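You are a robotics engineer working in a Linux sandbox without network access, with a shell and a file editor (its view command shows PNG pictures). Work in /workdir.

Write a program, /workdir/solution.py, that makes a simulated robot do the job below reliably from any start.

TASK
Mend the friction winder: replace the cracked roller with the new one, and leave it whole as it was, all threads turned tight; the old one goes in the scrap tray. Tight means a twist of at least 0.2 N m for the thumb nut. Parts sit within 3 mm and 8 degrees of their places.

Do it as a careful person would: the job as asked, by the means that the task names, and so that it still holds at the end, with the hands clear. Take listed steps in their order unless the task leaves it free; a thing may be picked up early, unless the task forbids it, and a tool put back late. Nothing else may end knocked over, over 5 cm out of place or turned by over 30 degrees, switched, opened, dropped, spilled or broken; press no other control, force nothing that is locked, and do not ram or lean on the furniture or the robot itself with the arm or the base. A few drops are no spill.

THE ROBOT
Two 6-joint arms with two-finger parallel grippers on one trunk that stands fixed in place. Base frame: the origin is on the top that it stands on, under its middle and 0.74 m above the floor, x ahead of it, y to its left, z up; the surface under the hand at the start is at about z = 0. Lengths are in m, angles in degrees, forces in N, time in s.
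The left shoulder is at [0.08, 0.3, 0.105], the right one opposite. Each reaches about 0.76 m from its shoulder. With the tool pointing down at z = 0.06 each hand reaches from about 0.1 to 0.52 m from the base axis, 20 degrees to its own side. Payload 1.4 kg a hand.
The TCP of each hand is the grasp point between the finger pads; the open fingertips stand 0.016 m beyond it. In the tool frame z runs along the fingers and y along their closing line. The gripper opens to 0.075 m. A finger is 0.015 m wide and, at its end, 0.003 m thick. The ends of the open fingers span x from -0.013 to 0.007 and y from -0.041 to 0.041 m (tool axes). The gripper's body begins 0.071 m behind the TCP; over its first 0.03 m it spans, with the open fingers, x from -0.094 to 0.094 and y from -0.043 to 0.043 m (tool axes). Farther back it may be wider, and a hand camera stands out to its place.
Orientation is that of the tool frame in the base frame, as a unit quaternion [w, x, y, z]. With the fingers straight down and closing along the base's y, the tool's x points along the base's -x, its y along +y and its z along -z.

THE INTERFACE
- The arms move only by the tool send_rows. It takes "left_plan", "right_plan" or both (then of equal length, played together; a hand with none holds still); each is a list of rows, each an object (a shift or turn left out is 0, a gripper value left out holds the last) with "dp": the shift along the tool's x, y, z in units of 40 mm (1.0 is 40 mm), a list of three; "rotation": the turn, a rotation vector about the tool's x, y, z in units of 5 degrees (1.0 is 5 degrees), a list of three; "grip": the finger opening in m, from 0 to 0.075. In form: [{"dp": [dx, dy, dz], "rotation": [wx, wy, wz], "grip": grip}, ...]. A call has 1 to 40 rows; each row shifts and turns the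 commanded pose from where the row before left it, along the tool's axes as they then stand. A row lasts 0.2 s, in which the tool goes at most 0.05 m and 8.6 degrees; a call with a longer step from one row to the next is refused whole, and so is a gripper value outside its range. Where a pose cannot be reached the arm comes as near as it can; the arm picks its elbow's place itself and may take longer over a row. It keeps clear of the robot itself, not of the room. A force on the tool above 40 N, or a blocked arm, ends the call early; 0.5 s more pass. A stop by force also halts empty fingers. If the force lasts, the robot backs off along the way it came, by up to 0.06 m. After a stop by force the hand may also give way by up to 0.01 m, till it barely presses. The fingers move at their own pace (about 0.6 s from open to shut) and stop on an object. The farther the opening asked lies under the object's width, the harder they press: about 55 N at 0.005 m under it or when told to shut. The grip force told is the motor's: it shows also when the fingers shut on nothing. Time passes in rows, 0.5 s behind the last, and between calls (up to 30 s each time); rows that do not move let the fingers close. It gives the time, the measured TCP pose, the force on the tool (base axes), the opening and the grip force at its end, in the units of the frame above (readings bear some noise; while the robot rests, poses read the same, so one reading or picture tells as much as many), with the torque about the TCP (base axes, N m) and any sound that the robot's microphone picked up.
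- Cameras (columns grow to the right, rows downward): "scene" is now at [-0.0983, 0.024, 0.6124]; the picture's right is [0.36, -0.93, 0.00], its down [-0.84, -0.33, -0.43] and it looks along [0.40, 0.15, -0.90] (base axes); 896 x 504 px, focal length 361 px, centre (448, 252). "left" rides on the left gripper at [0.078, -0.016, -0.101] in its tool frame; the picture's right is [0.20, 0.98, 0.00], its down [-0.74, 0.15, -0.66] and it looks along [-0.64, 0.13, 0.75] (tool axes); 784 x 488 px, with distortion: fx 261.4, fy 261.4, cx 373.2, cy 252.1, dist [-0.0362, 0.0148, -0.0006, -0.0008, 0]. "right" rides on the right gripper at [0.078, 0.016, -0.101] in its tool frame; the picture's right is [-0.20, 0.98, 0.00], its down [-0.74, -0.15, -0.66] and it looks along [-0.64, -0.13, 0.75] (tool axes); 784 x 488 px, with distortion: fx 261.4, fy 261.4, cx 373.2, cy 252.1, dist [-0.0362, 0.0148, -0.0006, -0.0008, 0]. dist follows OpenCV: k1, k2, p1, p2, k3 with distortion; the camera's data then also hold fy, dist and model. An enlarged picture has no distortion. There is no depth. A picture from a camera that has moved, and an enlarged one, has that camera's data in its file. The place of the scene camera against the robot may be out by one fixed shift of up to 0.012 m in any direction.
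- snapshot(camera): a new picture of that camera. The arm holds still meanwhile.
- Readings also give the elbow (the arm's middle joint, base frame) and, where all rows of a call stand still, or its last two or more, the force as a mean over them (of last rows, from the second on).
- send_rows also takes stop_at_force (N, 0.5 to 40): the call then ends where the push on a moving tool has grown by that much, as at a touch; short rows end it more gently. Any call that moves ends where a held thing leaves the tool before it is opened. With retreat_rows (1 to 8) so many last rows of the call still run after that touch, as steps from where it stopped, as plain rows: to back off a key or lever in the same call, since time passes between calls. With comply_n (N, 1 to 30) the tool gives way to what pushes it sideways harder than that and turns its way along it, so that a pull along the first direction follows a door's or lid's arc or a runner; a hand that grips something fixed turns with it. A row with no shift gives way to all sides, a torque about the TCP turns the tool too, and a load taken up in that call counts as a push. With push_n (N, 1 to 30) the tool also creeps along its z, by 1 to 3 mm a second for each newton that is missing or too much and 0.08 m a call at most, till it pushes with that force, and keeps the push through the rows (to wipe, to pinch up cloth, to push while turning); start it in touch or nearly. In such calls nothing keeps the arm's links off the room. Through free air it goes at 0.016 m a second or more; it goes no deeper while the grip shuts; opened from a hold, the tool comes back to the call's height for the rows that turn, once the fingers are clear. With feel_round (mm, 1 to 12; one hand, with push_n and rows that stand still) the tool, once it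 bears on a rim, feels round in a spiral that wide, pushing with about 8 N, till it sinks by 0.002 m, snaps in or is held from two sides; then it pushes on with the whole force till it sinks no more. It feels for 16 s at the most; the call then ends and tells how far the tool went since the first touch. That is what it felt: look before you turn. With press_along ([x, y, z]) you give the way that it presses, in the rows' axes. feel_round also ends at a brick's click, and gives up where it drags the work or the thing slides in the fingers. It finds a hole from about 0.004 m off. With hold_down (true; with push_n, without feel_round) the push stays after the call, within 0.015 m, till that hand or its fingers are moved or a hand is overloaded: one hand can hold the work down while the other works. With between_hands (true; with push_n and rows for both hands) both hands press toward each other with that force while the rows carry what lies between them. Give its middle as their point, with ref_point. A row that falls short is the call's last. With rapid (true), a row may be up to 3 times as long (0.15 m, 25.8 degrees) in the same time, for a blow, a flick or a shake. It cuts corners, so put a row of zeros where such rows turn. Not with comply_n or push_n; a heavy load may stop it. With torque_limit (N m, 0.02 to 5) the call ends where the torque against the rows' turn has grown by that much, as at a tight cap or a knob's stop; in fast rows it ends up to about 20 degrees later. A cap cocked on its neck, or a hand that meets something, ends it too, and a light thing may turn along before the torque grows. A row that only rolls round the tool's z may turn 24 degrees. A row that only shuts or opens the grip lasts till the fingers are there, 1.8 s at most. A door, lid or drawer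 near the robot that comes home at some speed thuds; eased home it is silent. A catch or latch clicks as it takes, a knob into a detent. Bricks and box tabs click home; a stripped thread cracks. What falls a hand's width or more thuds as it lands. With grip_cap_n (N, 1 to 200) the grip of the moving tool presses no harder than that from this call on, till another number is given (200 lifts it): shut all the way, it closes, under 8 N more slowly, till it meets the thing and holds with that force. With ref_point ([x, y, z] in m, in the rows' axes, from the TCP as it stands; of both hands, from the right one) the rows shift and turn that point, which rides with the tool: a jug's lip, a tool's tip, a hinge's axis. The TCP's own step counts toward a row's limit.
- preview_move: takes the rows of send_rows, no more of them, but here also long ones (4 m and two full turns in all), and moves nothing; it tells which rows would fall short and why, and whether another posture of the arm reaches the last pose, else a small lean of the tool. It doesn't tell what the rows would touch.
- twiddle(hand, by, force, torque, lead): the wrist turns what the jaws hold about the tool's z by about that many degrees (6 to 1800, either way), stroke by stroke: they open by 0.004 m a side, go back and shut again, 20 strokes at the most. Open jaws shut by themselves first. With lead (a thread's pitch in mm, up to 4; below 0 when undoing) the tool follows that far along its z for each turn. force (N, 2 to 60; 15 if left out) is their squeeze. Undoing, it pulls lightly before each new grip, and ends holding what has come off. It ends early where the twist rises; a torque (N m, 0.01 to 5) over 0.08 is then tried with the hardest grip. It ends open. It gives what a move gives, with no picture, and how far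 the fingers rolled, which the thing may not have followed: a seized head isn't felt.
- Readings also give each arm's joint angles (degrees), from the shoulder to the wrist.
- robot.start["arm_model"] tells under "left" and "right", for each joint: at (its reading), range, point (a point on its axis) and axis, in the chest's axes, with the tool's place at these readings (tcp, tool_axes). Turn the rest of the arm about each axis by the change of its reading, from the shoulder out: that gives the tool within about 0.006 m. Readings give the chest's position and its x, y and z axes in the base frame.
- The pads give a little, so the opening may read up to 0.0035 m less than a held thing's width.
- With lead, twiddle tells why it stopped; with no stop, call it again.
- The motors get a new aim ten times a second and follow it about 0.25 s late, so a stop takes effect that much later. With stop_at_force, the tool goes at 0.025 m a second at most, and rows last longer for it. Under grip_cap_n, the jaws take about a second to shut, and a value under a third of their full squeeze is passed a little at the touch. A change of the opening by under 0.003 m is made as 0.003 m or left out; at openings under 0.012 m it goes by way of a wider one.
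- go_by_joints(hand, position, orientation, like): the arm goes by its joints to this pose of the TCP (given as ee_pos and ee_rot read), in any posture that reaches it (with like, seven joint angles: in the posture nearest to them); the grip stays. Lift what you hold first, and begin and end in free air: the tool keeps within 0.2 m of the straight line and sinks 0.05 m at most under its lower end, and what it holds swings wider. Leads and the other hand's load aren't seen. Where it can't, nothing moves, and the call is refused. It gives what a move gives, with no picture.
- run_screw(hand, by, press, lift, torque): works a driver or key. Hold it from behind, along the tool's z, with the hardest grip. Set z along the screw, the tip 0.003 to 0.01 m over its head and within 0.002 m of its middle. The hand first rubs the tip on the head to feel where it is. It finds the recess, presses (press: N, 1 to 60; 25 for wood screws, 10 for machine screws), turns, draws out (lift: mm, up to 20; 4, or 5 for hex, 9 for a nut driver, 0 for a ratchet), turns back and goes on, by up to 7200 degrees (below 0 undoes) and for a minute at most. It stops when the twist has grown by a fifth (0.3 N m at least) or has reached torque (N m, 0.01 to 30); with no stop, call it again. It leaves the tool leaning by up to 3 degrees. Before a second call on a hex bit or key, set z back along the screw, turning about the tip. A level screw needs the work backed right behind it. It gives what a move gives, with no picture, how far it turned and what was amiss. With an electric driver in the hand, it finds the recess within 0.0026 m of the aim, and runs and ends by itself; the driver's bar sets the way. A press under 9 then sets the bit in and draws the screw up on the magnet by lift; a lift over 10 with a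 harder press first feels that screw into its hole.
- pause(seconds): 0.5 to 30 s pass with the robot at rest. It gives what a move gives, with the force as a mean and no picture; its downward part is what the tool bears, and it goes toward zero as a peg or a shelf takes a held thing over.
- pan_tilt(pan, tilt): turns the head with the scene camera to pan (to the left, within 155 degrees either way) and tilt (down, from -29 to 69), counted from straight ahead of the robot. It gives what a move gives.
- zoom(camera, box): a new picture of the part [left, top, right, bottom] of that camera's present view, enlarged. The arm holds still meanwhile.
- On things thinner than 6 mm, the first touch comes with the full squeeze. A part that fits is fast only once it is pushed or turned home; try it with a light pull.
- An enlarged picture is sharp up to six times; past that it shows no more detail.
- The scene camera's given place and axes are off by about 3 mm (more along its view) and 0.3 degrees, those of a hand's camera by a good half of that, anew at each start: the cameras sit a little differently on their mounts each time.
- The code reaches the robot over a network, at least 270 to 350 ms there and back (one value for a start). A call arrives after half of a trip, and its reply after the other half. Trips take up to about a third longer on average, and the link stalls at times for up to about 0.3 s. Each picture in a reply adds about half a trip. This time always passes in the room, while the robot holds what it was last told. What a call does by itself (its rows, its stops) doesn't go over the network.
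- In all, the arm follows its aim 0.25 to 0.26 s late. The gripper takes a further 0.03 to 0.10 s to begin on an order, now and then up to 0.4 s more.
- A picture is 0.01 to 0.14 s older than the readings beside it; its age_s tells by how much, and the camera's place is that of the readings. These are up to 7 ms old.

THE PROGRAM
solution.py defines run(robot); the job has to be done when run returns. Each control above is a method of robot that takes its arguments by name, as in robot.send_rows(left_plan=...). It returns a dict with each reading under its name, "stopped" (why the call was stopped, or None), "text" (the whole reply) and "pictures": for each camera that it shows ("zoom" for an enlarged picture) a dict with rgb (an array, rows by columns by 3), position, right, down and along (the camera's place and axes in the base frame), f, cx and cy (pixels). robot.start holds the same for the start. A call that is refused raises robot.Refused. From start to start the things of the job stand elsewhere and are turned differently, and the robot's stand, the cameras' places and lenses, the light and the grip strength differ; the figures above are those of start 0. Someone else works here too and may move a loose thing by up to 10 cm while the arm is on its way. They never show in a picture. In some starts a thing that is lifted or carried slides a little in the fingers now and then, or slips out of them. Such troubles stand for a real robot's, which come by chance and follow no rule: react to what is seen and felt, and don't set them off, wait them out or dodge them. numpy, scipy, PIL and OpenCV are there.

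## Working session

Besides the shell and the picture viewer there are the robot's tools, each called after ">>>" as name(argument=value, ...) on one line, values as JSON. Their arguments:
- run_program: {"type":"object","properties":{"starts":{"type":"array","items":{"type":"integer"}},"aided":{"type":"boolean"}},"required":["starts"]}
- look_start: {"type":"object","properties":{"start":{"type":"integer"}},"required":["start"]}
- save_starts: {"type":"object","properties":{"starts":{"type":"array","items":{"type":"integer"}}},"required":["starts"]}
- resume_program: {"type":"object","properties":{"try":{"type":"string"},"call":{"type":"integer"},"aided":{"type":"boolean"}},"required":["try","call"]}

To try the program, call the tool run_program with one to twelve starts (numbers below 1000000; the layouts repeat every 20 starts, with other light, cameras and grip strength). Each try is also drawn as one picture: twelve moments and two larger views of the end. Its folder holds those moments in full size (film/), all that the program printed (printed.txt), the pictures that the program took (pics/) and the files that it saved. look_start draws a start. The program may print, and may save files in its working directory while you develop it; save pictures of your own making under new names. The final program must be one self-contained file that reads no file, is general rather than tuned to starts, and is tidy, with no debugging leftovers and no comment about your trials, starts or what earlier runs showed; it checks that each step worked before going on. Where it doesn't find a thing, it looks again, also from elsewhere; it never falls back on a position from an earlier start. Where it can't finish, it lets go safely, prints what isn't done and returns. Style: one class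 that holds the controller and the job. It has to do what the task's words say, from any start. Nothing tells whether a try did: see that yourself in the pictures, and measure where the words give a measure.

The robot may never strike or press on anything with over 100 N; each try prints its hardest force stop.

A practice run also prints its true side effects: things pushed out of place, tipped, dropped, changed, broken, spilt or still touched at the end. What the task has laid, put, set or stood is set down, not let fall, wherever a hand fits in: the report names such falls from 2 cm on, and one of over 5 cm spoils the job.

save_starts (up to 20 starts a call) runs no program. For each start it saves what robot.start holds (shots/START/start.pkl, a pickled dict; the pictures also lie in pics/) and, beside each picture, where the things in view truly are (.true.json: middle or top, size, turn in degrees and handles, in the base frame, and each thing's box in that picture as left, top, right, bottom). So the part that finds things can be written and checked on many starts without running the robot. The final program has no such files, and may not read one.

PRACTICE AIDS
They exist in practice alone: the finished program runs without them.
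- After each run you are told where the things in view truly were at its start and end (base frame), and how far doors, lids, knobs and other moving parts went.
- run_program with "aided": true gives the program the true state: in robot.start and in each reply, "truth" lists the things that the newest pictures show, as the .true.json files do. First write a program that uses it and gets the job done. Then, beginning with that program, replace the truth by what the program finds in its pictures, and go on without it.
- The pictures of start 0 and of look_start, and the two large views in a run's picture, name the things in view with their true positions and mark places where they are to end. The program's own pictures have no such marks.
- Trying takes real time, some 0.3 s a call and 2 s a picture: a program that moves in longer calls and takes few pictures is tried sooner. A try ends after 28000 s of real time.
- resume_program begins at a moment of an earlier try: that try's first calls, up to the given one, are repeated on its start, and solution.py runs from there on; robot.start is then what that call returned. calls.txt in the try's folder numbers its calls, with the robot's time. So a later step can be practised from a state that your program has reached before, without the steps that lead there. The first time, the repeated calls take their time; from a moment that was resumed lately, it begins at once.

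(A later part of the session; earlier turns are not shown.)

```bash
cd /workdir && cat src/c_ctl.py src/d_move.py
```

```text
JOINTS = [0, 1, 3, 4, 5, 6]
# An arm's errors: its joints' zeros, its stand against the winder, its tool, and its joints' passing play.
ERROR_SPREAD = np.r_[[1.5, 1.5, 1.5, 3, 3, 3], [12, 12, 10, 0.8, 0.8, 1],
                     [1.5, 1.5, 1.5, 0.3, 0.3, 0.3], [0.1, 0.1, 0.1, 0.2, 0.2, 0.2]]
CREEP = np.r_[np.zeros(6), [0.15, 0.15, 0, 0, 0, 0.05], np.zeros(12)]
SIGHT_SPREAD = np.array([0.1, 0.1, 0.1, 0.06, 0.06, 0.06])
# The robot steers these two balls round the hand away from the axis of the arm's foot.
HAND_BALLS, BALL_RADII, FOOT_HEIGHT = [(101, -23, -84), (-25, -2, -44)], (72, 136), 96


class Mender:
    def __init__(self, robot):
        self.robot = robot
        self.hands = {name: self.new_hand(name) for name in ("left", "right")}
        self.hand = self.hands["left"]
        self.read(robot.start)
        for hand in self.hands.values():
            hand.command = hand.reading
        self.parts = {name: SimpleNamespace(**known, name=name, pose=known["seat"], state="seated")
                      for name, known in KINDS.items()}
        vars(self.parts["new roller"]).update(pose=np.eye(4), state="lost")
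        self.tray = self.parts["scrap tray"] = SimpleNamespace(shape=TRAY, pose=np.eye(4), state="lost")
        self.held = None
        self.winder = np.eye(4)
        self.head = self.head_error = np.eye(4)
        self.walls = np.zeros((0, 3))
        self.bare = None

    # ------------------------------------------------------------ the arms' model

    def new_hand(self, name):
        start = self.robot.start
        model, chest = start["arm_model"][name], 1000 * np.array(start["chest position"])
        axes = np.array(model["axis"])[JOINTS]
        tool = frame(model["tool_axes"], chest + 1000 * np.array(model["tcp"]))
        camera = self.camera_pose(start["pictures"][name])
        mount = inv(frame(model["tool_axes"], 1000 * np.array(start[name + "_ee_pos"]))) @ camera
        return SimpleNamespace(
            name=name, zero=np.array(model["at"])[JOINTS], limits=np.array(model["range"])[JOINTS].T,
            points=chest + 1000 * np.array(model["point"])[JOINTS], axes=axes / norm(axes, axis=1)[:, None],
            tool=tool, stated_mount=mount, mount=mount, errors=np.zeros(24),
            doubt=np.diag(ERROR_SPREAD ** 2), seen_at=np.zeros(6))

    @staticmethod
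    def camera_pose(picture):
        return frame([picture["right"], picture["down"], picture["along"]], 1000 * np.array(picture["position"]))

    def chain(self, angles):
        """The tool's pose at these joint angles, and how it moves with each of them."""
        hand, matrix, points, axes = self.hand, np.eye(4), [], []
        for point, axis, angle in zip(hand.points, hand.axes, angles - hand.zero):
            points.append(place(matrix, point))
            axes.append(matrix[:3, :3] @ axis)
            joint = pose(turn=axis * angle)
            joint[:3, 3] = point - joint[:3, :3] @ point
            matrix = matrix @ joint
        matrix = matrix @ hand.tool
        return matrix, np.c_[np.radians(np.cross(axes, matrix[:3, 3] - np.array(points))), axes].T

    def solve(self, target, guess=None):
        """The joint angles that put the model's tool at target."""
        if guess is None:
            reach = target[:2, 3] - self.hand.points[0, :2]
            bearing = np.degrees(np.arctan2(reach[1], reach[0]))
            roll = wrapped(heading(target) - bearing)
            guess = np.array([bearing * self.hand.axes[0, 2], 5, 105, 70, 90, roll * self.hand.axes[5, 2]])
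        angles = np.array(guess, float)
        for _ in range(30):
            matrix, slopes = self.chain(angles)
            error = offset(matrix, target)
            if norm(error) < 0.01:
                return angles
            step = np.linalg.solve(slopes.T @ slopes + 1e-4 * np.eye(6), slopes.T @ error)
            angles += step * min(1.0, 20 / np.abs(step).max())
        return None

    def true_pose(self, reading=None):
        """Where the tool truly is when it reads so."""
        angles = self.solve(self.hand.reading if reading is None else reading, self.hand.angles)
        return self.pose_at(angles, self.hand.errors)

    def pose_at(self, angles, errors):
        return (self.winder @ pose(errors[6:9], errors[9:12]) @ inv(self.winder)
                @ self.chain(angles + errors[:6] + errors[18:])[0] @ pose(errors[12:15], errors[15:18]))

    def angles_for(self, target, guess=None):
        """The joint readings at which the tool is truly at target, or None."""
        errors = self.hand.errors
        angles = self.solve(self.winder @ inv(pose(errors[6:9], errors[9:12])) @ inv(self.winder) @ target
                            @ inv(pose(errors[12:15], errors[15:18])), guess)
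        return None if angles is None else angles - errors[:6] - errors[18:]

    def room(self, target):
        """How far, with the tool at target, the joints stay off their ends and the hand off the arm's foot."""
        angles = self.angles_for(target)
        if angles is None:
            return -90.0
        balls = place(self.chain(angles)[0], HAND_BALLS) - (*self.hand.points[0, :2], FOOT_HEIGHT)
        balls[:, 2] = balls[:, 2].clip(0)
        return min(*(angles - self.hand.limits[0]), *(self.hand.limits[1] - angles), *(norm(balls, axis=1) - BALL_RADII))

    def learn(self, reading, seen):
        """Updates the arm's errors (a Kalman step) from a true tool pose that the hand's camera gave."""
        hand = self.hand
        angles = self.solve(reading, hand.angles)
        kept = np.r_[np.ones(18), np.full(6, np.exp(-0.2 - np.abs(angles - hand.seen_at).max() / 30))]
        prior = errors = hand.errors * kept
        doubt = hand.doubt * np.outer(kept, kept) + np.diag(ERROR_SPREAD ** 2 * (1 - kept ** 2) + CREEP ** 2)
        for _ in range(3):
            expected = self.pose_at(angles, errors)
            slopes = np.array([offset(expected, self.pose_at(angles, tried)) / 0.01
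                               for tried in errors + 0.01 * np.eye(24)]).T
            gain = doubt @ slopes.T @ inv(slopes @ doubt @ slopes.T + np.diag(SIGHT_SPREAD ** 2))
            errors = prior + gain @ (offset(expected, seen) + slopes @ (errors - prior))
        hand.errors, hand.doubt, hand.seen_at = errors, doubt - gain @ slopes @ doubt, angles

    # ------------------------------------------------------------ moving

    def read(self, reply):
        for name, hand in self.hands.items():
            w, x, y, z = reply[name + "_ee_rot"]
            hand.reading = pose(1000 * np.array(reply[name + "_ee_pos"]),
                                Rotation.from_quat([x, y, z, w]).as_rotvec(degrees=True))
            hand.angles = np.array(reply[name + "_joint angles"])[JOINTS]
            hand.width = 1000 * reply[name + "_gripper_width"]
            hand.push, hand.twist = reply[name + "_ft_force"][2], reply[name + "_wrist_torque"][2]
        self.reply = reply
        return reply

    def send(self, commands, grip=None, **options):
        """Leads the commanded pose through these poses, one row each. Returns why it stopped early."""
        hand = self.hand
        for first in range(0, len(commands), 40):
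            rows = []
            for command in commands[first:first + 40]:
                step = twist(inv(hand.command) @ command)
                rows.append({"dp": (step[:3] / 40).tolist(), "rotation": (step[3:] / 5).tolist()})
                hand.command = command
            if grip is not None and first == 0:
                rows[0]["grip"] = float(np.clip(grip, 0, 75)) / 1000
            reply = self.read(self.robot.send_rows(**{hand.name + "_plan": rows}, **options))
            stopped = reply["stopped"] or ("out of reach" if "out of reach" in reply["text"] else None)
            if stopped:
                hand.command = hand.reading
            if self.held and hand.width < 0.6 * self.held.width:
                part, self.held = self.held, None
                part.pose, part.state = self.true_pose() @ part.in_hand, "lost"
                raise RuntimeError(f"the {part.name} has left the fingers")
            if stopped:
                return stopped
        return None

    def lines(self, targets, stride):
        """The commands that take the tool along straight lines through these true poses."""
        commands = [self.hand.command]
        for target in targets:
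            angles = self.angles_for(target)
            if angles is None:
                raise RuntimeError("a pose is out of the arm's reach")
            start = commands[-1]
            change = offset(start, self.chain(angles)[0])
            count = int(np.ceil(max(norm(change[:3]) / stride, norm(change[3:]) / 8.2, 1e-6)))
            commands += [nudged(start, change * i / count) for i in range(1, count + 1)]
        return commands[1:]

    def strain(self, *targets, stride=4.0, **options):
        """Commands the tool through these poses, against whatever holds it back."""
        return self.send(self.lines(targets, stride), **options)

    def move(self, *targets, stride=25.0, **options):
        """Moves through free air. The soft joints end off the command, so the next move counts from the reading."""
        stopped = self.strain(*targets, stride=stride, **options)
        if stopped or norm(self.lag()[:3]) > 15:
            raise RuntimeError(f"the {self.hand.name} hand was held up: {stopped or 'it met something'}")
        self.hand.command = self.hand.reading

    def settle(self, target, within):
        """Repeats a short move till the soft joints have got the tool there."""
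        for _ in range(5):
            error = offset(self.true_pose(), target)
            if norm(error[:3] * (1, 1, 0.6)) < within and norm(error[3:]) < within:
                return
            self.move(target, stride=4.0)

    def lag(self):
        """How far the command lies beyond the tool: the joints press with about 0.8 N for each mm of it."""
        return offset(self.hand.reading, self.hand.command)

    def grip(self, width):
        self.send([self.hand.command] * 2, width)

    # ------------------------------------------------------------ planning

    def obstacles(self, *skipped):
        """The surfaces of all that the hand must keep off, ready for distance queries."""
        return cKDTree(np.vstack([self.walls, STAND] + [
            place(part.pose, part.shape.cloud) for part in self.parts.values()
            if part.state != "lost" and not any(part is other for other in (self.held, *skipped))]))

    @staticmethod
    def gap(obstacles, points):
        return min(30.0, obstacles.query(points, distance_upper_bound=30)[0].min())

    def ease(self, tool, width, obstacles, rise):
        """How well the hand fits in at this pose and can go up from it; from 1 on it has all the room it needs."""
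        points = place(tool, gripper_shape(round(width)).cloud)
        merit = min(self.gap(obstacles, points) / 10, 1 + (points[:, 2].min() - 0.5) / 3)
        for height in (0, rise):
            merit = min(merit, self.room(raised(tool, height)) / 5) if merit > 0.2 else merit
        return merit

    def lifted(self, tool, height):
        """The tool's pose at this height, leant outward as far as the arm needs to get there."""
        reach = tool[:2, 3] - self.hand.points[0, :2]
        for angle in range(0, 60, 5):
            tried = nudged(tool, np.r_[0, 0, height - tool[2, 3], np.array([reach[1], -reach[0], 0]) * angle / norm(reach)])
            if self.room(tried) > 2:
                return tried
        raise RuntimeError(f"a place is out of the {self.hand.name} arm's reach")

    def route(self, start, target, height, bulge):
        """The tool's poses from over start to over target at this height, bulging ahead, away from the robot."""
        ends = [self.angles_for(self.lifted(end, height)) for end in (start, target)]
        count = 1 + int(max(np.abs(ends[1] - ends[0]).max() / 7.5, norm(offset(start, target)[:2]) / 16))
        return [pose((bulge * min(6 * share, 1, 6 - 6 * share), 0, 0))
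                @ self.pose_at(ends[0] + share * (ends[1] - ends[0]), self.hand.errors)
                for share in np.linspace(0, 1, count + 1)]

    def travel(self, target, grip=None):
        """Goes up, across and down to target, by the shortest way that clears everything."""
        hand, start, obstacles = self.hand, self.true_pose(), self.obstacles()
        points = np.vstack([gripper_shape(round(width)).cloud[::2] for width in (hand.width, grip or hand.width)]
                           + ([place(self.held.in_hand, self.held.shape.cloud)] if self.held else []))
        best = 3.0, None
        for rise, bulge in sorted(product(range(0, 170, 8), (0, 30, 60)), key=sum):
            path = self.route(start, target, max(start[2, 3], target[2, 3]) + rise, bulge)
            clear = min(min(self.gap(obstacles, place(tool, points)), place(tool, points)[:, 2].min()) for tool in path)
            if clear > best[0] + 1 and all(self.room(tool) > 0.5 for tool in path):
                best = clear, path
            if best[0] >= 11:
                break
        if best[1] is None:
            raise RuntimeError("there is no clear way for the hand")
        self.move(*best[1], target, stride=30.0, grip=grip)

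    def withdraw(self):
        """Takes the hand up and out to its own side, clear of the work and of the scene camera's view."""
        side = np.sign(self.hand.points[0, 1])
        self.move(self.lifted(self.true_pose(), self.true_pose()[2, 3] + 45))
        self.travel(downward((*(self.hand.points[0, :2] + (60, 230 * side)), 170), 75 * side))
```

```bash
cd /workdir && cat src/e_see.py
```

```text
    # ------------------------------------------------------------ seeing

    def picture(self, camera, points=None, margin=10, least=200):
        """A picture without distortion, enlarged to show these world points."""
        whole = self.robot.start["pictures"][camera]
        size = np.array(whole["rgb"].shape[1::-1])
        low, high = 0 * size, size
        if points is not None:
            at = self.head_error @ self.head if camera == "scene" else self.true_pose() @ self.hand.mount
            spots = np.clip(pixels(SimpleNamespace(pose=at, f=whole["f"], centre=(whole["cx"], whole["cy"])), points), 0, size)
            half = np.minimum(np.maximum(np.ptp(spots, axis=0) / 2 + margin, size * least / size[0] / 2), size / 2)
            middle = np.clip((spots.min(0) + spots.max(0)) / 2, half, size - half)
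            low, high = middle - half, middle + half
        shot = self.robot.zoom(camera=camera, box=[int(value) for value in (*low, *high)])["pictures"]["zoom"]
        view = SimpleNamespace(size=shot["rgb"].shape[1::-1], f=shot["f"], centre=np.array([shot["cx"], shot["cy"]]),
                               smooth=cv2.GaussianBlur(shot["rgb"].astype(np.float32), (0, 0), 0.8))
        if camera == "scene":
            self.head = self.camera_pose(shot)
            view.pose, view.gripper = self.head_error @ self.head, []
        else:
            view.reading = self.camera_pose(shot) @ inv(self.hand.stated_mount)
            self.put_camera(view, self.true_pose(view.reading))
        return view

    def put_camera(self, view, tool):
        """Sets the hand's pose in one of its pictures, and with it that of what it holds."""
        view.tool, view.pose = tool, tool @ self.hand.mount
        view.gripper = [SimpleNamespace(shape=gripper_shape(round(self.hand.width)), pose=tool, margin=-0.8)]
        if self.held:
            self.held.pose = tool @ self.held.in_hand

    def hiding(self, view, things):
        """All else that may hide the things in a picture."""
        return view.gripper + [part for part in self.parts.values()
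                               if part.state != "lost" and not any(part is thing for thing in things)]

    def find_fingers(self):
        """Measures where the hand's camera sits against the fingers."""
        hand, form = self.hand, gripper_shape(self.hand.width)
        view = self.picture(hand.name, place(self.true_pose(), np.vstack(form.hulls[2::2])), 35)
        fit = search(view, [SimpleNamespace(shape=form, pose=view.tool)], [], view.tool,
                     np.array([2.5, 2.5, 2.5, 0.1, 0.1, 0.1]), draws=2000)
        if fit.score > 0.4:
            hand.mount = inv(pose(fit.change[:3], fit.change[3:])) @ hand.mount
        return fit.score > 0.4

    def take_bearings(self, rough=False):
        """Looks at the winder with the hand's camera and corrects the arm's model by it."""
        fixed = [part for part in self.parts.values() if part.state == "seated"]
        view = self.picture(self.hand.name, np.vstack([place(part.pose, part.shape.corners) for part in fixed]),
                            40 if rough else 8, 330)
        others = self.hiding(view, fixed)
        if rough:
            fit = search(view, fixed, others, view.tool, np.array([9, 9, 7, 3, 3, 3.0]), blur=9, draws=30000)
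        else:
            fit = align(view, fixed, others, view.tool, np.array([2, 2, 2, 0.7, 0.7, 0.7]))
            if fit.score < 0.6:
                fit = search(view, fixed, others, view.tool, np.array([4, 4, 3, 1, 1, 1.5]))
        if fit.score > 0.5 and fit.count > 250:
            self.put_camera(view, inv(fit.motion) @ view.tool)
            self.learn(view.reading, view.tool)
            return True
        return False

    def locate(self, part, spread=(4, 4, 1.5, 1, 1, 3)):
        """Looks for a part with the hand's camera near where it is expected."""
        view = self.picture(self.hand.name, place(part.pose, part.shape.corners), 45)
        pivot = pose(place(part.pose, part.contact))
        fit = search(view, [part], self.hiding(view, [part]), pivot, np.array(spread, float), draws=4000)
        if fit.score > 0.5:
            part.pose = fit.motion @ part.pose
        return fit.score > 0.5

    def check_grasp(self):
        """Measures how the held part sits in the fingers. Returns how far it is from where it was thought."""
        part = self.held
        view = self.picture(self.hand.name, place(self.true_pose() @ part.in_hand, part.shape.corners), 25, 260)
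        others, pivot = self.hiding(view, [part]), view.tool @ pose((0, 0, 11))
        fit = align(view, [part], others, pivot, np.array([1.2, 0.8, 0.8, 0.7, 1.2, 0.7]))
        if fit.score < 0.75:
            wider = search(view, [part], others, pivot, np.array([4, 1, 4, 1.5, 8, 1.5]))
            fit = wider if wider.score > fit.score + 0.08 else fit
        if fit.score > 0.4:
            part.pose = fit.motion @ part.pose
            part.in_hand = inv(view.tool) @ part.pose
        return norm(fit.change)

    def survey(self):
        """Finds the winder, the scrap tray and the bare table with the scene camera."""
        found = False
        for pan, tilt in ((20, 55), (0, 62), (35, 48), (-20, 55)):
            self.read(self.robot.pan_tilt(pan=pan, tilt=tilt))
            view = self.picture("scene")
            found = found or self.find_winder(view)
            if found and self.find_tray(view):
                break
        else:
            raise RuntimeError("the winder and the scrap tray weren't both found")
        red, blue, green = np.abs(tints(view))
        taken = cv2.morphologyEx(1 - ((red < 0.09) & (blue < 0.15) & (green < 0.5)).astype(np.uint8),
                                 cv2.MORPH_OPEN, np.ones((3, 3)))
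        self.bare = CELL * cv2.distanceTransform(np.pad(1 - taken, 1), cv2.DIST_L2, 5)[1:-1, 1:-1]
        labels = cv2.connectedComponents(taken * (TABLE[..., 0] > self.winder[0, 3] + 80) * np.isfinite(red))[1]
        tall = np.isin(labels, labels[-1][labels[-1] > 0]).astype(np.uint8)
        rim = TABLE[tall > cv2.erode(tall, np.ones((3, 3)))][::3]
        self.walls = np.vstack([rim + (0, 0, height) for height in range(0, 200, 10)])

    def find_winder(self, overview):
        """Finds the winder by its teal plate, and fits the whole of it to an enlarged picture."""
        red, blue, _ = tints(overview, 12)
        for patch in patches((red < -0.36) & (blue < 0.45), 50, 4000)[:3]:
            view = self.picture("scene", place(patch.pose, BASE.corners * 1.25))
            fits = []
            for guess in (patch.pose, patch.pose @ pose(turn=(0, 0, 180))):
                things = [SimpleNamespace(shape=part.shape, pose=guess @ KINDS[name]["seat"])
                          for name, part in self.parts.items() if part.state == "seated"]
                fit = search(view, things, [], guess, np.array([6, 8, 7, 0.3, 0.3, 3]), keep=3)
                fits.append((fit.score, fit.motion @ guess))
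            score, found = max(fits, key=lambda entry: entry[0])
            if score > 0.6:
                self.winder = upright((*found[:2, 3], 0), heading(found))
                self.head_error = self.winder @ inv(found) @ self.head_error
                overview.pose = self.head_error @ self.head
                for name, known in KINDS.items():
                    part, seat = self.parts[name], self.winder @ known["seat"]
                    if self.on_peg(part):
                        part.pose = seat @ inv(part.seat) @ part.pose
                    part.seat = seat
                return True
        return False

    def find_tray(self, view):
        """Finds the scrap tray, the one large red thing."""
        red, blue, _ = tints(view, 16)
        for patch in patches((red > 0.35) & (blue > 0.08), 30, 4000):
            if 85 < patch.sides[0] < 135 and 105 < patch.sides[1] < 155:
                self.tray.pose, self.tray.state = patch.pose, "loose"
                return True
        return False

    @staticmethod
    def on_peg(part):
        """Whether the part is somewhere on its stud, pin or shaft."""
        x, y, z = part.pose[:3, 3] - part.seat[:3, 3]
        return np.hypot(x, y) < 6 and -5 < z < max(part.rise, 1)

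    def spot(self, part, camera):
        """Looks for a lost part wherever this camera shows its colour."""
        overview = self.picture(camera)
        height = place(part.rest, part.shape.corners)[:, 2].mean()
        red, blue, _ = tints(overview, height)
        mask = (np.abs(red - part.colour[0]) < 0.11) & (np.abs(blue - part.colour[1]) < 0.17)
        mask &= norm(TABLE[..., :2] - self.hand.points[0, :2], axis=2) < 520
        mask[mask] = ~hidden(self.hiding(overview, [part]), overview.pose[:3, 3], TABLE[mask] + (0, 0, height))
        span = np.ptp(part.shape.corners, axis=0).max()
        found = [(0.5, None)]
        for patch in [patch for patch in patches(mask, 12, 150) if 0.5 * span < patch.sides[1] < 2 * span][:6]:
            view = self.picture(camera, place(patch.pose, span * np.array([(-1, -1, 0), (1, -1, 0), (-1, 1, 0), (1, 1, 0.5)])))
            for yaw in [0] if len(part.spins) > 2 else range(0, 360, 45):
                guess = patch.pose @ upright((0, 0, 0), yaw) @ part.rest
                guess[:2, 3] += patch.pose[:2, 3] - place(guess, part.shape.corners)[:, :2].mean(0)
                fit = search(view, [SimpleNamespace(shape=part.shape, pose=guess)], self.hiding(view, [part]),
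                             patch.pose, np.array([6, 6, 3, 1, 1, 15.0]), draws=3000, keep=2)
                found.append((fit.score * (fit.count > 30), fit.motion @ guess))
        best = max(found, key=lambda entry: entry[0])[1]
        if best is not None:
            part.pose, part.state = best, "loose"
        return best is not None

    def seek(self, part):
        """Looks for a lost part: on its peg if it was there, then from one place after another."""
        if self.on_peg(part):
            part.pose = part.seat
            if self.locate(part, (1, 1, 5, 1, 1, 3)):
                part.state = "loose"
                return
        for bearing in (15, -35, -70, 45):
            ahead = upright(self.hand.points[0] * (1, 1, 0), bearing)
            self.travel(self.lifted(downward(place(ahead, (220, 0, 0)), bearing), 175), 75)
            self.take_bearings()
            if self.spot(part, self.hand.name) or self.spot(part, "scene"):
                return
        raise RuntimeError(f"the {part.name} wasn't found")
```

```bash
cd /workdir && cat src/f_job.py
```

```text
    # ------------------------------------------------------------ taking hold and letting go

    @staticmethod
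    def grasp_of(part, spin, tilt):
        """A tool pose in the part's axes that has the fingertips at its contact point."""
        return downward(part.contact, spin, tilt) @ pose((0, 0, -11))

    def seats(self, part):
        """The poses in which the part may sit on the winder."""
        turns = range(0, 360, 15) if len(part.spins) > 2 else [0]
        return [part.seat @ pose(turn=(0, 0, angle)) for angle in turns]

    def choose_grasp(self, part, goals):
        """The most upright grasp that leaves the hand room, both where the part is and at one of the goals."""
        obstacles, width = self.obstacles(part), part.width + OPENING
        bearing = self.bearing(part.pose)
        best = 0.2, None
        for extra in (0, 10, -10, 20, 30):
            grasps = [self.grasp_of(part, spin, part.tilt + extra) for spin in part.spins]
            for grasp in sorted(grasps, key=lambda grasp: abs(wrapped(heading(part.pose @ grasp) - bearing))):
                merit = self.ease(part.pose @ grasp, width, obstacles, part.rise + 10 if self.on_peg(part) else 15)
                if goals and merit > best[0]:
                    merit = min(merit, self.choose_goal(part, inv(grasp), goals, part.rise + 10)[0])
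                if merit >= 1:
                    return grasp
                best = max(best, (merit, grasp), key=lambda entry: entry[0])
        if best[1] is None:
            raise RuntimeError(f"the hand can't get at the {part.name}")
        return best[1]

    def choose_goal(self, part, in_hand, goals, rise, obstacles=None):
        """The ease and the pose of the goal at which the hand, holding the part so, is best off."""
        obstacles, best = obstacles or self.obstacles(part), (-99, None)
        for goal in sorted(goals, key=lambda goal: abs(wrapped(heading(goal @ inv(in_hand)) - self.bearing(goal)))):
            merit = self.ease(goal @ inv(in_hand), part.width + OPENING, obstacles, rise)
            best = max(best, (merit, goal), key=lambda entry: entry[0])
            if merit >= 1:
                break
        return best

    def bearing(self, at):
        reach = at[:2, 3] - self.hand.points[0, :2]
        return np.degrees(np.arctan2(reach[1], reach[0]))

    def yaw(self):
        """The tool's heading, within half a turn of the arm's."""
        tool = self.true_pose()
        return self.bearing(tool) + wrapped(heading(tool) - self.bearing(tool))

    def hover(self, part, tool):
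        """The tool's pose raised till the fingertips are above the part."""
        return self.lifted(tool, max(tool[2, 3] + 25, place(part.pose, part.shape.corners)[:, 2].max() + 28))

    def reach_for(self, part, grasp):
        """Puts the open fingers round the part."""
        self.travel(self.hover(part, part.pose @ grasp), part.width + OPENING)
        seen = self.take_bearings()
        if part.state == "seated" and not seen:
            raise RuntimeError("the winder isn't where it was")
        if part.state != "seated" and not self.locate(part):
            part.state = "lost"
            raise RuntimeError(f"the {part.name} isn't where it was")
        self.move(self.hover(part, part.pose @ grasp), raised(part.pose @ grasp, 8), stride=12.0)
        self.settle(part.pose @ grasp, 1.0)

    def close_on(self, part):
        self.grip(0)
        if abs(self.hand.width - part.width) > 4:
            self.grip(part.width + OPENING)
            part.state = "loose"
            raise RuntimeError(f"the fingers didn't get the {part.name}")
        part.in_hand = inv(self.true_pose()) @ part.pose
        part.in_hand[1, 3] -= place(part.in_hand, part.contact)[1]
        part.state, self.held = "held", part

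    def let_go(self):
        """Takes the strain off the held part and opens the fingers."""
        part, tool = self.held, self.true_pose()
        part.pose, part.state, self.held = tool @ part.in_hand, "loose", None
        self.strain(tool)
        self.grip(part.width + OPENING)

    def back_off(self, part):
        self.move(raised(self.true_pose(), 12), self.hover(part, self.true_pose()), stride=12.0)

    def lower(self, target, push=5.5):
        """Lets the tool down to target till it presses by push (mm of lag). Returns how far short it stays."""
        aim = self.true_pose()[2, 3] - target[2, 3]
        while aim > -push - 3 and self.lag()[2] > -push:
            aim -= 4
            self.strain(raised(target, aim), stride=2.0)
        return self.true_pose()[2, 3] - target[2, 3]

    def feel(self, tool):
        """Taps the held part round about on what it stands on till it sinks. Returns the tool's goal from there."""
        top = self.true_pose()[2, 3]
        for tap in range(1, 17):
            aside = (0.5 + 0.7 * np.sqrt(tap)) * np.array([np.cos(2.4 * tap), np.sin(2.4 * tap)])
            aim = nudged(tool, np.r_[aside, top - tool[2, 3], 0, 0, 1.5 * np.sin(1.7 * tap)])
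            here = self.true_pose()
            self.strain(raised(here, top + 4 - here[2, 3]), raised(aim, 4), raised(aim, -7), stride=5.0)
            here = self.true_pose()
            if here[2, 3] < top - 2:
                return nudged(tool, offset(tool, here) * (1, 1, 0, 0, 0, 1))
            top = max(top, here[2, 3])
        return None

    def press_home(self, part):
        """Pushes the held part down on its peg, harder than any such fit takes."""
        tool = self.true_pose()
        for depth in range(8, 75, 4):
            if self.strain(raised(tool, -depth), stride=2.5) or self.hand.push > 29:
                break
        self.strain(raised(tool, self.true_pose()[2, 3] - tool[2, 3]))

    def draw_off(self, part):
        """Draws the held part straight up till it is clear of its peg."""
        seated = part.seat @ pose(turn=(0, 0, heading(self.true_pose() @ part.in_hand) - heading(part.seat))) @ inv(part.in_hand)
        aim = self.true_pose()[2, 3] - seated[2, 3]
        while self.true_pose()[2, 3] - seated[2, 3] < part.rise + 5:
            if self.lag()[2] > 34:
                self.strain(seated)
                raise RuntimeError(f"the {part.name} doesn't come off")
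            aim += 5
            self.strain(raised(seated, aim), stride=2.5)
        self.move(self.true_pose())
        self.take_bearings()

    # ------------------------------------------------------------ the nuts

    def stroke_ends(self, nut):
        """The tool's least and greatest yaw between which it can turn the nut."""
        middle = 15 * round(self.bearing(nut.seat) / 15)
        ends = [middle, middle]
        for _ in range(6):
            for end, step in enumerate((-15, 15)):
                tool = upright(nut.seat[:3, 3]) @ self.grasp_of(nut, ends[end] + step, 0)
                if min(self.room(tool), self.room(raised(tool, nut.rise + 8))) > 1.5:
                    ends[end] += step
        if ends[1] - ends[0] < 45:
            raise RuntimeError(f"the {nut.name} is out of reach")
        return ends

    def winding(self, nut, tool, angle, step=8.0, lead=True):
        """The tool's poses as it turns by angle about the nut's stud, following the thread."""
        axis = pose(nut.seat[:3, 3])
        return [axis @ upright((0, 0, lead * PITCH * turn / 360), turn) @ inv(axis) @ tool
                for turn in np.linspace(0, angle, 1 + int(np.ceil(abs(angle) / step)))[1:]]

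    def comes_off(self):
        """Tries the held nut with a light pull; if it is fast, the hand goes back."""
        tool = self.true_pose()
        for aim in range(9, 22, 3):
            self.strain(raised(tool, aim))
            if self.true_pose()[2, 3] > tool[2, 3] + 3:
                return True
            if self.hand.push < -6.5:
                break
        self.strain(tool)
        return False

    def regrip(self, nut, yaw, height):
        """Opens, swings the hand to this yaw and takes the nut anew, which stands so high over its seat."""
        self.let_go()
        nut.pose = raised(nut.seat, height)
        tool = upright(nut.pose[:3, 3]) @ self.grasp_of(nut, yaw, 0)
        path = self.winding(nut, tool, self.yaw() - yaw, 15.0, False)
        self.send([self.chain(self.angles_for(at))[0] for at in path[::-1] + [tool] * 2], rapid=True)
        self.hand.command = self.hand.reading
        self.take_bearings()
        self.settle(tool, 1.1)
        self.close_on(nut)

    def unscrew(self, nut):
        low, high = self.stroke_ends(nut)
        self.reach_for(nut, pose(turn=(0, 0, -heading(nut.pose))) @ self.grasp_of(nut, low, 0))
        self.close_on(nut)
        height = max(0.0, nut.pose[2, 3] - nut.seat[2, 3])
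        for _ in range(int(12 * 360 / (high - low))):
            self.strain(*self.winding(nut, self.true_pose(), high - low))
            height = min(height + PITCH * (high - low) / 360, THREAD)
            if height > THREAD - 1.3 and self.comes_off():
                return
            self.regrip(nut, low, height)
        raise RuntimeError(f"the {nut.name} doesn't come off")

    def screw_on(self, nut):
        low, high = self.stroke_ends(nut)
        for attempt in range(5):
            tool = self.line_up(nut, nut.seat @ pose(turn=(0, 0, high - heading(nut.seat @ inv(nut.in_hand)))))
            if self.lower(tool) > THREAD + 1.3 or attempt % 2:
                self.feel(tool)
            self.strain(*self.winding(nut, raised(self.true_pose(), -5), low - high))
            if not self.comes_off():
                break
        else:
            raise RuntimeError(f"the {nut.name} doesn't take its thread")
        height, running = THREAD - PITCH * (high - low) / 360, []
        for _ in range(int(12 * 360 / (high - low))):
            self.regrip(nut, high, height)
            if self.strain(*self.winding(nut, self.true_pose(), low - high), torque_limit=0.22):
                if self.tighten(nut, low, np.median(running or [0.05])):
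                    return
            else:
                running.append(self.hand.twist)
            height = max(height - PITCH * (high - low) / 360, 0)
        raise RuntimeError(f"the {nut.name} doesn't come tight")

    def tighten(self, nut, low, running):
        """Turns the nut on in small steps, as far as yaw low, till its twist is well over what is asked."""
        firm = 0
        for tool in self.winding(nut, self.true_pose(), min(low - 5 - self.yaw(), -3), 2.5):
            self.strain(tool)
            firm += self.hand.twist - running > TWIST
            if firm == 2:
                return True
        return False

    # ------------------------------------------------------------ the steps

    def fetch(self, part, goals=()):
        """Gets the part into the hand, off the winder or off the table."""
        if part.state == "lost":
            self.seek(part)
        if part is not self.held:
            on_peg = self.on_peg(part)
            if on_peg and part.shape is NUT:
                self.unscrew(part)
            else:
                self.reach_for(part, self.choose_grasp(part, goals))
                self.close_on(part)
            if on_peg:
                self.draw_off(part)
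            else:
                self.move(raised(self.true_pose(), 15), stride=8.0)
        self.check_grasp()

    def spots(self, part, obstacles):
        """Places of bare table, the nearest first, each with the poses in which the part fits there."""
        points = TABLE[::7, ::7][self.bare[::7, ::7] > 24]
        turns = [upright((0, 0, 0), yaw) @ part.rest for yaw in range(0, 360, 15)]
        outline = part.shape.cloud[::4]
        for point in points[np.argsort(norm(points - part.seat[:3, 3], axis=1))]:
            poses = [pose(point) @ turn for turn in turns]
            poses = [at for at in poses if self.bare[cells(place(at, outline))].min() > 14]
            poses = [at for at in poses if self.gap(obstacles, place(at, outline)) > 28]
            if poses:
                yield poses

    def park(self, part):
        """Takes the part off the winder and sets it down on bare table."""
        self.fetch(part)
        obstacles, best = self.obstacles(), (0.2, None)
        for poses in islice(self.spots(part, obstacles), 120):
            best = max(best, self.choose_goal(part, part.in_hand, poses, 30, obstacles), key=lambda entry: entry[0])
            if best[0] >= 1:
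                break
        if best[1] is None:
            raise RuntimeError(f"there is no place to put the {part.name}")
        self.travel(raised(best[1] @ inv(part.in_hand), 16))
        self.check_grasp()
        self.set_down(part, best[1])

    def set_down(self, part, goal):
        self.settle(raised(goal @ inv(part.in_hand), 7), 2.0)
        if self.lower(goal @ inv(part.in_hand), 4.0) > 8:
            raise RuntimeError(f"something lies where the {part.name} was to go")
        self.let_go()
        part.pose = raised(part.pose, goal[2, 3] - part.pose[2, 3])
        self.back_off(part)
        self.locate(part, (3, 3, 0.7, 1, 1, 3))

    def scrap(self, roller):
        """Takes the cracked roller off its pin and lays it in the scrap tray."""
        self.fetch(roller)
        tray = self.tray
        for height in (100, 75):
            self.travel(self.lifted(downward(tray.pose[:3, 3], self.bearing(tray.pose)), height))
            if not self.find_tray(self.picture(self.hand.name)):
                tray.state = "lost"
                raise RuntimeError("the scrap tray isn't where it was")
        self.check_grasp()
        tool = self.lifted(downward(tray.pose[:3, 3], self.bearing(tray.pose)), 40)
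        lying = place(tool @ roller.in_hand, roller.shape.corners)
        goal = pose((*(tray.pose[:2, 3] - lying[:, :2].mean(0)), TRAY_FLOOR - lying[:, 2].min())) @ tool @ roller.in_hand
        self.move(self.lifted(goal @ inv(roller.in_hand), 70))
        self.set_down(roller, goal)
        self.find_tray(self.picture(self.hand.name))
        if np.abs(place(inv(tray.pose), roller.pose[:3, 3])[:2]).max() > 45:
            raise RuntimeError("the cracked roller isn't in the scrap tray")

    def line_up(self, part, goal):
        """Brings the held part just over its peg. Returns the tool's pose that has it at goal."""
        self.travel(raised(goal @ inv(part.in_hand), part.rise + 9))
        if not self.take_bearings():
            raise RuntimeError("the winder isn't where it was")
        self.check_grasp()
        tool = goal @ inv(part.in_hand)
        self.settle(raised(tool, part.rise + 3), 0.6)
        return tool

    def put_on(self, part, goal, within):
        """Lowers the held part over its peg till it stands within so much of goal."""
        for _ in range(4):
            tool = self.line_up(part, goal)
            for _ in range(4):
                if self.lower(tool) < within:
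                    return
                tool = self.feel(tool)
                if tool is None:
                    break
            self.draw_off(part)
        raise RuntimeError(f"the {part.name} doesn't go on")

    def fit(self, part):
        """Puts the part in its place on the winder and makes it fast."""
        self.fetch(part, self.seats(part))
        if part.shape is NUT:
            self.screw_on(part)
        else:
            goal = self.choose_goal(part, part.in_hand, self.seats(part), part.rise + 10)[1]
            pushed = part.name in ("cone", "crank")
            self.put_on(part, goal, part.rise - 4 if pushed else 2.5)
            if pushed:
                self.press_home(part)
        self.let_go()
        self.back_off(part)
        self.take_bearings()
        part.pose = part.seat
        self.locate(part, (1, 1, 3, 1, 1, 3))
        part.pose, part.state = part.seat, "seated"

    # ------------------------------------------------------------ the job

    def look_down(self, shift=(0, 60), turn=10):
        """Takes the hand to a place from which its camera sees the whole winder."""
        at = pose(self.winder[:3, 3] + (*shift, 0))
        self.travel(self.lifted(downward(at[:3, 3], self.bearing(at) + turn), 170), None if self.held else 50)

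    def get_oriented(self):
        """Finds the things with the scene camera, then learns the arm's errors from a few looks at the winder."""
        self.withdraw()
        self.survey()
        self.hand.doubt[6:12, 6:12] += np.diag(ERROR_SPREAD[6:12] ** 2)
        for number, (shift, turn) in enumerate((((25, 110), -25), ((0, 60), 10), ((0, 0), -45))):
            self.look_down(shift, turn)
            if self.hand.mount is self.hand.stated_mount:
                self.find_fingers()
            self.take_bearings(rough=number < 2)

    def recover(self):
        """Gets the hand free after a mishap and makes sure where the winder stands."""
        self.hand.command = self.hand.reading
        if self.held:
            self.held.pose = self.true_pose() @ self.held.in_hand
            if self.on_peg(self.held):
                self.let_go()
        tool = self.true_pose()
        self.move(*[self.lifted(tool, tool[2, 3] + rise) for rise in (10, 45)], stride=12.0)
        self.look_down()
        if self.tray.state == "lost" or not self.take_bearings():
            self.get_oriented()

    def persist(self, step, part):
        """Does a step, beginning it anew after a mishap."""
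        for attempt in range(6):
            try:
                if attempt:
                    self.recover()
                return step(part)
            except (RuntimeError, self.robot.Refused) as trouble:
                print(f"Mishap: {trouble}.")
        raise RuntimeError("the same step failed again and again")

    def prepare(self):
        self.hand = self.hands["right"]
        self.withdraw()
        self.hand = self.hands["left"]
        self.get_oriented()
```

```bash
cd /workdir && cat src/z_dev.py dev/y6.py dev/mk.sh dev/ed.py dev/off.py dev/sum.py dev/lint.py
```

```text
# ======== development only
import pickle, os, time, traceback
np.set_printoptions(precision=2, suppress=True, linewidth=220)
class Counter:
    def __init__(s, robot): s._r = robot; s.n = 0; s.start = robot.start; s.Refused = robot.Refused; s.truth = robot.start.get('truth'); s.last = None
    def __getattr__(s, name):
        f = getattr(s._r, name)
        def g(**kw):
            r = f(**kw); s.n += 1; s.last = r
            if r.get('truth'): s.truth = r['truth']
            return r
        return g
LOG = []
def _wrap(name):
    f = globals()[name]
    def g(view, *a, **k):
        _wrap.depth += 1
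        try: r = f(view, *a, **k)
        finally: _wrap.depth -= 1
        if _wrap.depth == 0: LOG.append((name[0], getattr(view, 'index', -1), r))
        return r
    globals()[name] = g
_wrap.depth = 0; _wrap('align'); _wrap('search')
TRUE = {'cone': 'yarn cone', 'crank': 'winder crank', 'crank-end nut': 'thumb nut', 'cone-end nut': 'thumb nut', 'bar': 'bridge bar', 'base': 'winder base', 'wheel': 'drive wheel'}
def say(*a):
    with open('log.txt', 'a') as f: print(*a, file=f)
class Dev(Mender):
    def __init__(s, robot):
        s.views = []; s.depth = 0
        super().__init__(Counter(robot))
    def picture(s, camera, *a, **k):
        v = super().picture(camera, *a, **k); v.index = len(s.views)
        cv2.imwrite('v%03d.png' % v.index, s.robot.last['pictures']['zoom']['rgb'][:, :, ::-1])
        d = {k: x for k, x in vars(v).items() if k not in ('smooth', 'gripper')}
        s.views.append(dict(d, camera=camera, call=s.robot.n, width=s.hand.width, mount=s.hand.mount, angles=s.hand.angles, truth=s.robot.truth, held=s.held and s.held.name, winder=s.winder,
                            parts={n: (p.state, p.pose, getattr(p, 'in_hand', None)) for n, p in s.parts.items()}))
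        return v
    def dump(s): pickle.dump(s.views, open('views.pkl', 'wb'))
    def checkpoint(s, name):
        st = {k: v for k, v in vars(s).items() if k not in ('robot', 'views')}
        st['parts'] = {n: SimpleNamespace(**{k: x for k, x in vars(p).items() if k != 'shape'}) for n, p in s.parts.items()}; st['held'] = s.held and s.held.name
        pickle.dump((st, {k: v for k, v in s.robot.start.items()}, s.robot.n), open('cp_%s.pkl' % name.replace(' ', '_'), 'wb')); say('CHECKPOINT', name, s.robot.n); s.dump()
    @classmethod
    def restore(cls, robot, path):
        st, start, n = pickle.load(open(path, 'rb')); s = cls.__new__(cls); vars(s).update(st); s.views = []
        for k, p in s.parts.items():
            if k in KINDS: vars(p).update({**KINDS[k], 'seat': s.winder @ KINDS[k]['seat']})
            else: p.shape = TRAY
        s.held = s.held and s.parts[s.held]; s.tray = s.parts['scrap tray']
        s.robot = Counter(robot); s.robot.start = start; s.robot.n = n
        return s
    def things(s):
        t = s.robot.truth or []; return t['things'] if isinstance(t, dict) else t
    def true(s, name):
        return [(np.array(o['centre']) * 1000, o['yaw'], o['tilt']) for o in s.things() if o['name'] == TRUE.get(name, name)]
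    def against(s, part):
        """estimate minus truth, both against the winder"""
        b = s.true('base'); t = s.true(part.name)
        if b: s.last_base = b
        b = getattr(s, 'last_base', None)
        if not (b and t): return ''
        W = upright((*b[0][0][:2], 0), b[0][1] + 90); c = part.shape.corners; mid = place(inv(s.winder) @ part.pose, (c.min(0) + c.max(0)) / 2)
        e = min(t, key=lambda o: norm(place(inv(W), o[0]) - mid))
        return 'est %s lean %.1f err %s true tilt %s' % (mid.round(1), lean(part.pose), (mid - place(inv(W), e[0])).round(1), e[2])
    def extra(s):
        return [l for l in s.reply['text'].split('\n') if not l.startswith(('clock', 'left_', 'right_', 'chest', 'head', 'left joints allow', 'right joints allow'))] or ''
    def send(s, commands, grip=None, **k):
        try: return super().send(commands, grip, **k)
        finally:
            h = s.hand; t = inv(s.winder) @ s.true_pose(); r = s.reply
            say('      . %d t%.0f n%d' % (s.robot.n, r['clock'], len(commands)), t[:3, 3].round(1), 'y%.1f l%.1f' % (heading(t), 180 - lean(t)), 'lag', s.lag().round(1), 'Fz %.0f Tz %.2f w%.1f' % (r[h.name + '_ft_force'][2], h.twist, h.width), s.extra())
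def _trace(name):
    f = getattr(Mender, name)
    def g(s, *a, **k):
        names = [x.name for x in a if hasattr(x, 'name')]; del LOG[:]; looks = name in ('take_bearings', 'locate', 'check_grasp', 'find_fingers', 'find_winder', 'find_tray', 'spot')
        if not looks: say(' ' * s.depth + name, *names)
        s.depth += 1; t0 = time.time()
        try: r = f(s, *a, **k)
        except RuntimeError as e:
            if not getattr(e, 'said', 0): say('MISHAP', e); e.said = 1
            raise
        finally: s.depth -= 1
        if looks:
            part = s.held if name == 'check_grasp' else a[0] if name in ('locate', 'spot') else None
            say(' ' * s.depth + name, *names, r if isinstance(r, bool) else '', *['%s v%d %.2f n%d %s' % (n, i, x.score, x.count, x.change.round(1)) for n, i, x in LOG], s.against(part) if part else '')
            if s.views: s.views[-1]['fits'] = [(n, x) for n, i, x in LOG]; s.views[-1]['what'] = (name, part and part.name)
        return r
    setattr(Dev, name, g)
for _n in ('take_bearings locate check_grasp find_fingers find_winder find_tray survey reach_for draw_off unscrew screw_on tighten park scrap set_down put_on fit lower comes_off recover seek spot press_home hold_winder feel line_up get_oriented').split():
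    if hasattr(Mender, _n): _trace(_n)
def run(robot):
    m=Dev(robot)
    try: body(m)
    except Exception: say(traceback.format_exc()); print(traceback.format_exc()[-300:])
    finally: m.dump()
def body(m):
    m.prepare(); m.checkpoint('cal')
    steps=[(m.park,n) for n in ('cone','crank','crank-end nut','cone-end nut','bar')]+[(m.scrap,'cracked roller')]+[(m.fit,n) for n in ('new roller','bar','cone-end nut','crank-end nut','crank','cone')]
    for i,(step,n) in enumerate(steps):
        m.persist(step,m.parts[n]); m.checkpoint('%02d'%i)
    m.look_down(); m.take_bearings(); m.withdraw()
#!/bin/bash
cd /workdir; cat src/[a-y]_*.py src/z_dev.py dev/$1.py > solution.py; cat src/[a-y]_*.py src/z_dev.py > dev/core.py; python3 -m py_compile solution.py
def sub(path, old, new):
    path='/workdir/src/'+path; s=open(path).read(); assert s.count(old)==1,(path,old,s.count(old)); open(path,'w').write(s.replace(old,new))
def between(path, a, b, new):
    path='/workdir/src/'+path; s=open(path).read(); i=s.index(a); j=s.index(b,i) if b else len(s); open(path,'w').write(s[:i]+new+s[j:])
from core import *
class R: start={}; Refused=Exception
def load(run,cp): return Dev.restore(R,f'/workdir/runs/{run}/cp_{cp}.pkl')
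def views(run): return pickle.load(open(f'/workdir/runs/{run}/views.pkl','rb'))
def view_of(run,V,i):
    d=V[i]; rgb=cv2.imread(f'/workdir/runs/{run}/v{i:03d}.png')[:,:,::-1]
    v=SimpleNamespace(**d); v.rgb=rgb; v.smooth=cv2.GaussianBlur(rgb.astype(np.float32),(0,0),0.8)
    v.gripper=[] if d['camera']=='scene' else [SimpleNamespace(shape=gripper_shape(round(d['width'])),pose=d['tool'],margin=-0.8)]
    return v
import sys,re,glob,numpy as np
for d in sorted(glob.glob('runs/%s_*'%sys.argv[1])):
    L=open(d+'/log.txt').read().split('\n'); out=[]; cur=''; pull=None
    for i,l in enumerate(L):
        s=l.strip()
        if re.match(r'(park|fit|scrap) ',s): cur=s
        m=re.match(r'draw_off (cone$|crank$)',s)
        if m:
            F=[]
            for x in L[i+1:]:
                if not x.startswith('      .'): break
                F.append(float(re.search(r'Fz (\S+)',x).group(1)))
            out.append('%s pull %d'%(m.group(1),-min(F)))
        if s.startswith('check_grasp'):
            fits=re.findall(r'([as]) v(\d+) (\S+) n\d+ \[([^\]]*)\]',s); best=max(fits,key=lambda f:float(f[2])); c=np.array(best[3].split(),float)
            e=re.search(r'err \[([^\]]*)\]',s); e=np.array(e.group(1).split(),float) if e else np.zeros(3)
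            if float(best[2])<0.55 or np.abs(c).max()>3 or (np.abs(e).max()>3 and 'crank' != cur.split(' ',1)[1]): out.append('[%s] grasp v%s %s %s err %s'%(cur,best[1],best[2],c,e))
        if s.startswith('locate') and ('False' in s or np.abs(np.array(re.search(r'\[([^\]]*)\]',s).group(1).split(),float)).max()>4): out.append(s[:110])
        if s.startswith('take_bearings False') and len(sys.argv)>2: out.append('[%s] %s'%(cur,s[:60]))
        if s.startswith('MISHAP'): out.append('[%s] %s'%(cur,s))
        if s.startswith('feel'): out.append('[%s] feel'%cur)
        m=re.search(r"\['(.*)'\]",s)
        if m and not re.search('torque grew|out of reach',s): out.append('[%s] %s'%(cur,m.group(1)[:80]))
    o=[]
    for x in out:
        if not o or o[-1]!=x: o.append(x)
    print(d[5:],'; '.join(o))
import ast,sys,builtins,symtable,re
path=sys.argv[1]; src=open(path).read(); tree=ast.parse(src)
top=symtable.symtable(src,path,'exec'); known={s.get_name() for s in top.get_symbols() if s.is_assigned() or s.is_imported() or s.is_namespace()}|set(dir(builtins))
used=set()
def walk(t):
    for s in t.get_symbols():
        if s.is_referenced() and (s.is_global() or t is top):
            used.add(s.get_name())
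            if s.get_name() not in known: print('undefined',s.get_name(),'in',t.get_name())
    for c in t.get_children(): walk(c)
walk(top)
cls=[n for n in tree.body if isinstance(n,ast.ClassDef) and n.name=='Mender'][0]
meths={n.name for n in cls.body if isinstance(n,ast.FunctionDef)}
attrs={n.attr for n in ast.walk(cls) if isinstance(n,ast.Attribute) and isinstance(n.ctx,ast.Store) and isinstance(n.value,ast.Name) and n.value.id=='self'}
ref={n.attr for n in ast.walk(cls) if isinstance(n,ast.Attribute) and isinstance(n.ctx,ast.Load) and isinstance(n.value,ast.Name) and n.value.id=='self'}
print('unknown attrs',ref-meths-attrs,'| unused methods',meths-ref-{'__init__'},'| unused attrs',attrs-ref)
print('unused globals',{s.get_name() for s in top.get_symbols() if (s.is_assigned() or s.is_imported())}-used)
for f in ast.walk(cls):
    if isinstance(f,ast.FunctionDef):
        names={n.id for n in ast.walk(f) if isinstance(n,ast.Name) and isinstance(n.ctx,ast.Load)}
        un=[a.arg for a in f.args.args if a.arg not in names]
        if un: print('unused args',f.name,un)
print('long lines',[i+1 for i,l in enumerate(src.split('\n')) if len(l)>120][:40])
```

```bash
cd /workdir && cp -r src src_ctx4 && python3 dev/sum.py 024 | cut -c1-900; ls runs | tail -30; ls runs/024_start50 | head -20; grep -c . runs/024_start50/log.txt
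```

```text
024_start41 cone pull 15; [park cone] heard: pop; crank pull 14; [park crank] heard: pop; [park crank] grasp v14 0.79 [ 0.2  0.1  2.3 -0.3 -4.9  0.3] err [0. 0. 0.]; [fit bar] grasp v77 0.98 [ 0.1 -0.   3.6 -0.  -0.8 -0.1] err [0. 0. 0.]; [fit crank-end nut] feel; [fit crank] heard: snap; [fit cone] heard: snap
024_start42 cone pull 9; [park cone] heard: pop; crank pull 15; [park crank] heard: pop; locate cracked roller False s v61 0.40 n181 [ 0.  -0.2 -0.8  2.1 -0.4  2.4]; [fit crank-end nut] feel; [fit crank] heard: snap; [fit cone] heard: snap
024_start43 cone pull 8; [park cone] heard: pop; crank pull 16; [park crank] heard: pop; locate cracked roller True s v61 0.85 n181 [ 1.  -0.9 -0.   4.4  1.9 -0.1]; [fit crank] heard: snap; [fit cone] heard: snap
024_start44 cone pull 11; [park cone] heard: pop; crank pull 12; [park crank] heard: pop; [fit crank] heard: snap; [fit cone] heard: snap
024_start45 cone pull 13; [park cone] heard: pop; crank pull 7; [park crank] heard: pop; [fit cone-end nut] feel; [fit crank-end nut] feel; [fit crank] heard: snap; [fit cone] heard: snap
024_start47 cone pull 14; [park cone] heard: pop; crank pull 13; [park crank] heard: pop; [fit bar] feel; locate cone-end nut True s v81 0.64 n106 [-4.6 -1.9  1.9 -0.4  0.4  0. ]; [fit cone-end nut] feel; [fit crank-end nut] feel; [fit crank] heard: snap; [fit cone] heard: snap
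024_start49 cone pull 12; [park cone] heard: pop; crank pull 14; [park crank] heard: pop; [park cone-end nut] MISHAP the left hand was held up: it met something; [fit new roller] feel; locate crank-end nut True s v112 0.62 n103 [-15.3  -6.8  -1.   -0.2  -0.6  -0. ]; [fit crank-end nut] feel; locate crank True s v131 0.80 n185 [-10.5  -5.5   0.4  -0.1   0.6   0.9]; [fit crank] heard: snap; locate cone True s v138 0.84 n257 [-7.4 -4.8  0.9 -0.2  0.2 -0. ]; [fit cone] heard: snap
024_start50 cone pull 8; [park cone] heard: pop; crank pull 8; [park crank] heard: pop; [park cone-end nut] stopped in row 5 (left hand): the held thing left the tool; the commanded pose i; [park cone-end nut] MISHAP the cone-end nut has left the fingers; [park cone-end nut] MISHAP the cone-end nut wasn't found; locate cone-end nut False s v74 0.25 n106 [ 3.7 -0.5 -1.5  0.3 -0.6  0.2]; [park cone-end nut] MISHAP the cone-end nut isn't where it was; locate cone-end nut False s v81 0.31 n96 [-0.2 -2.  -0.8 -0.4 -0.5  0.2]; [park cone-end nut] MISHAP the cone-end nut isn't where it was; locate cone-end nut False s v91 0.28 n106 [ 2.6 -3.5 -2.   0.4  0.7 -0.1]; [park cone-end nut] MISHAP the cone-end nut isn't where it was; locate cone-end nut False s v98 0.31 n94 [-1.3 -1.9  0.9  0.2  0.9  0.1]; [park cone-end nut] MISHAP the cone-end nut isn't where it was
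024_start54 cone pull 13; [park cone] heard: pop; crank pull 14; [park crank] heard: pop; [scrap cracked roller] MISHAP the left hand was held up: it met something; locate cracked roller False s v66 0.29 n181 [ 1.6 -3.  -0.2  0.3 -0.4  2.2]; locate bar True s v79 0.80 n486 [ 5.8 -6.3 -1.  -1.7 -2.7 -0.1]; [fit bar] feel; [fit bar] grasp v85 0.75 [-8.5 -0.6 -2.3 -0.2 -0.8  1.1] err [0. 0. 0.]; [fit bar] feel; [fit bar] grasp v88 0.78 [-14.7  -0.1  -0.4   0.1   0.3   0.3] err [0. 0. 0.]; [fit bar] feel; [fit bar] MISHAP the bar doesn't go on; [fit bar] feel; [fit crank-end nut] feel; locate crank True s v138 0.86 n196 [-5.7 -0.9 -1.   0.   0.9  0.6]; [fit crank] heard: snap; [fit cone] heard: snap
024_start55 cone pull 12; [park cone] heard: pop; crank pull 10; [park crank] heard: pop; [fit new roller] feel; [fit crank-end nut] feel; [fit crank] heard: snap; [fit cone] heard: snap
024_start56 cone pull 13; [park cone] heard: pop; crank pull 10; [park crank] heard: pop; locate cracked roller True s v61 0.86 n182 [ 0.  -0.7 -0.7  4.1  1.  -0. ]; [fit crank-end nut] feel; [fit crank] heard: snap; [fit cone] heard: snap
024_start58 cone pull 16; [park cone] heard: pop; crank pull 10; [park crank] heard: pop; [fit crank-end nut] grasp v101 0.44 [-0.1  0.  -0.1 -0.   0.3  0. ] err [0. 0. 0.]; [fit crank] heard: snap; [fit cone] heard: snap
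019_start0
019_start16
020_start0
020_start16
021_start0
022_start0
023_start20
023_start21
023_start23
023_start24
023_start26
023_start28
023_start30
023_start33
023_start34
023_start35
023_start36
023_start39
024_start41
024_start42
024_start43
024_start44
024_start45
024_start47
024_start49
024_start50
024_start54
024_start55
024_start56
024_start58
calls.txt
cp_00.pkl
cp_01.pkl
cp_02.pkl
cp_cal.pkl
film
film.png
log.txt
pics
printed.txt
solution.py
v000.png
v001.png
v002.png
v003.png
v004.png
v005.png
v006.png
v007.png
v008.png
418
```

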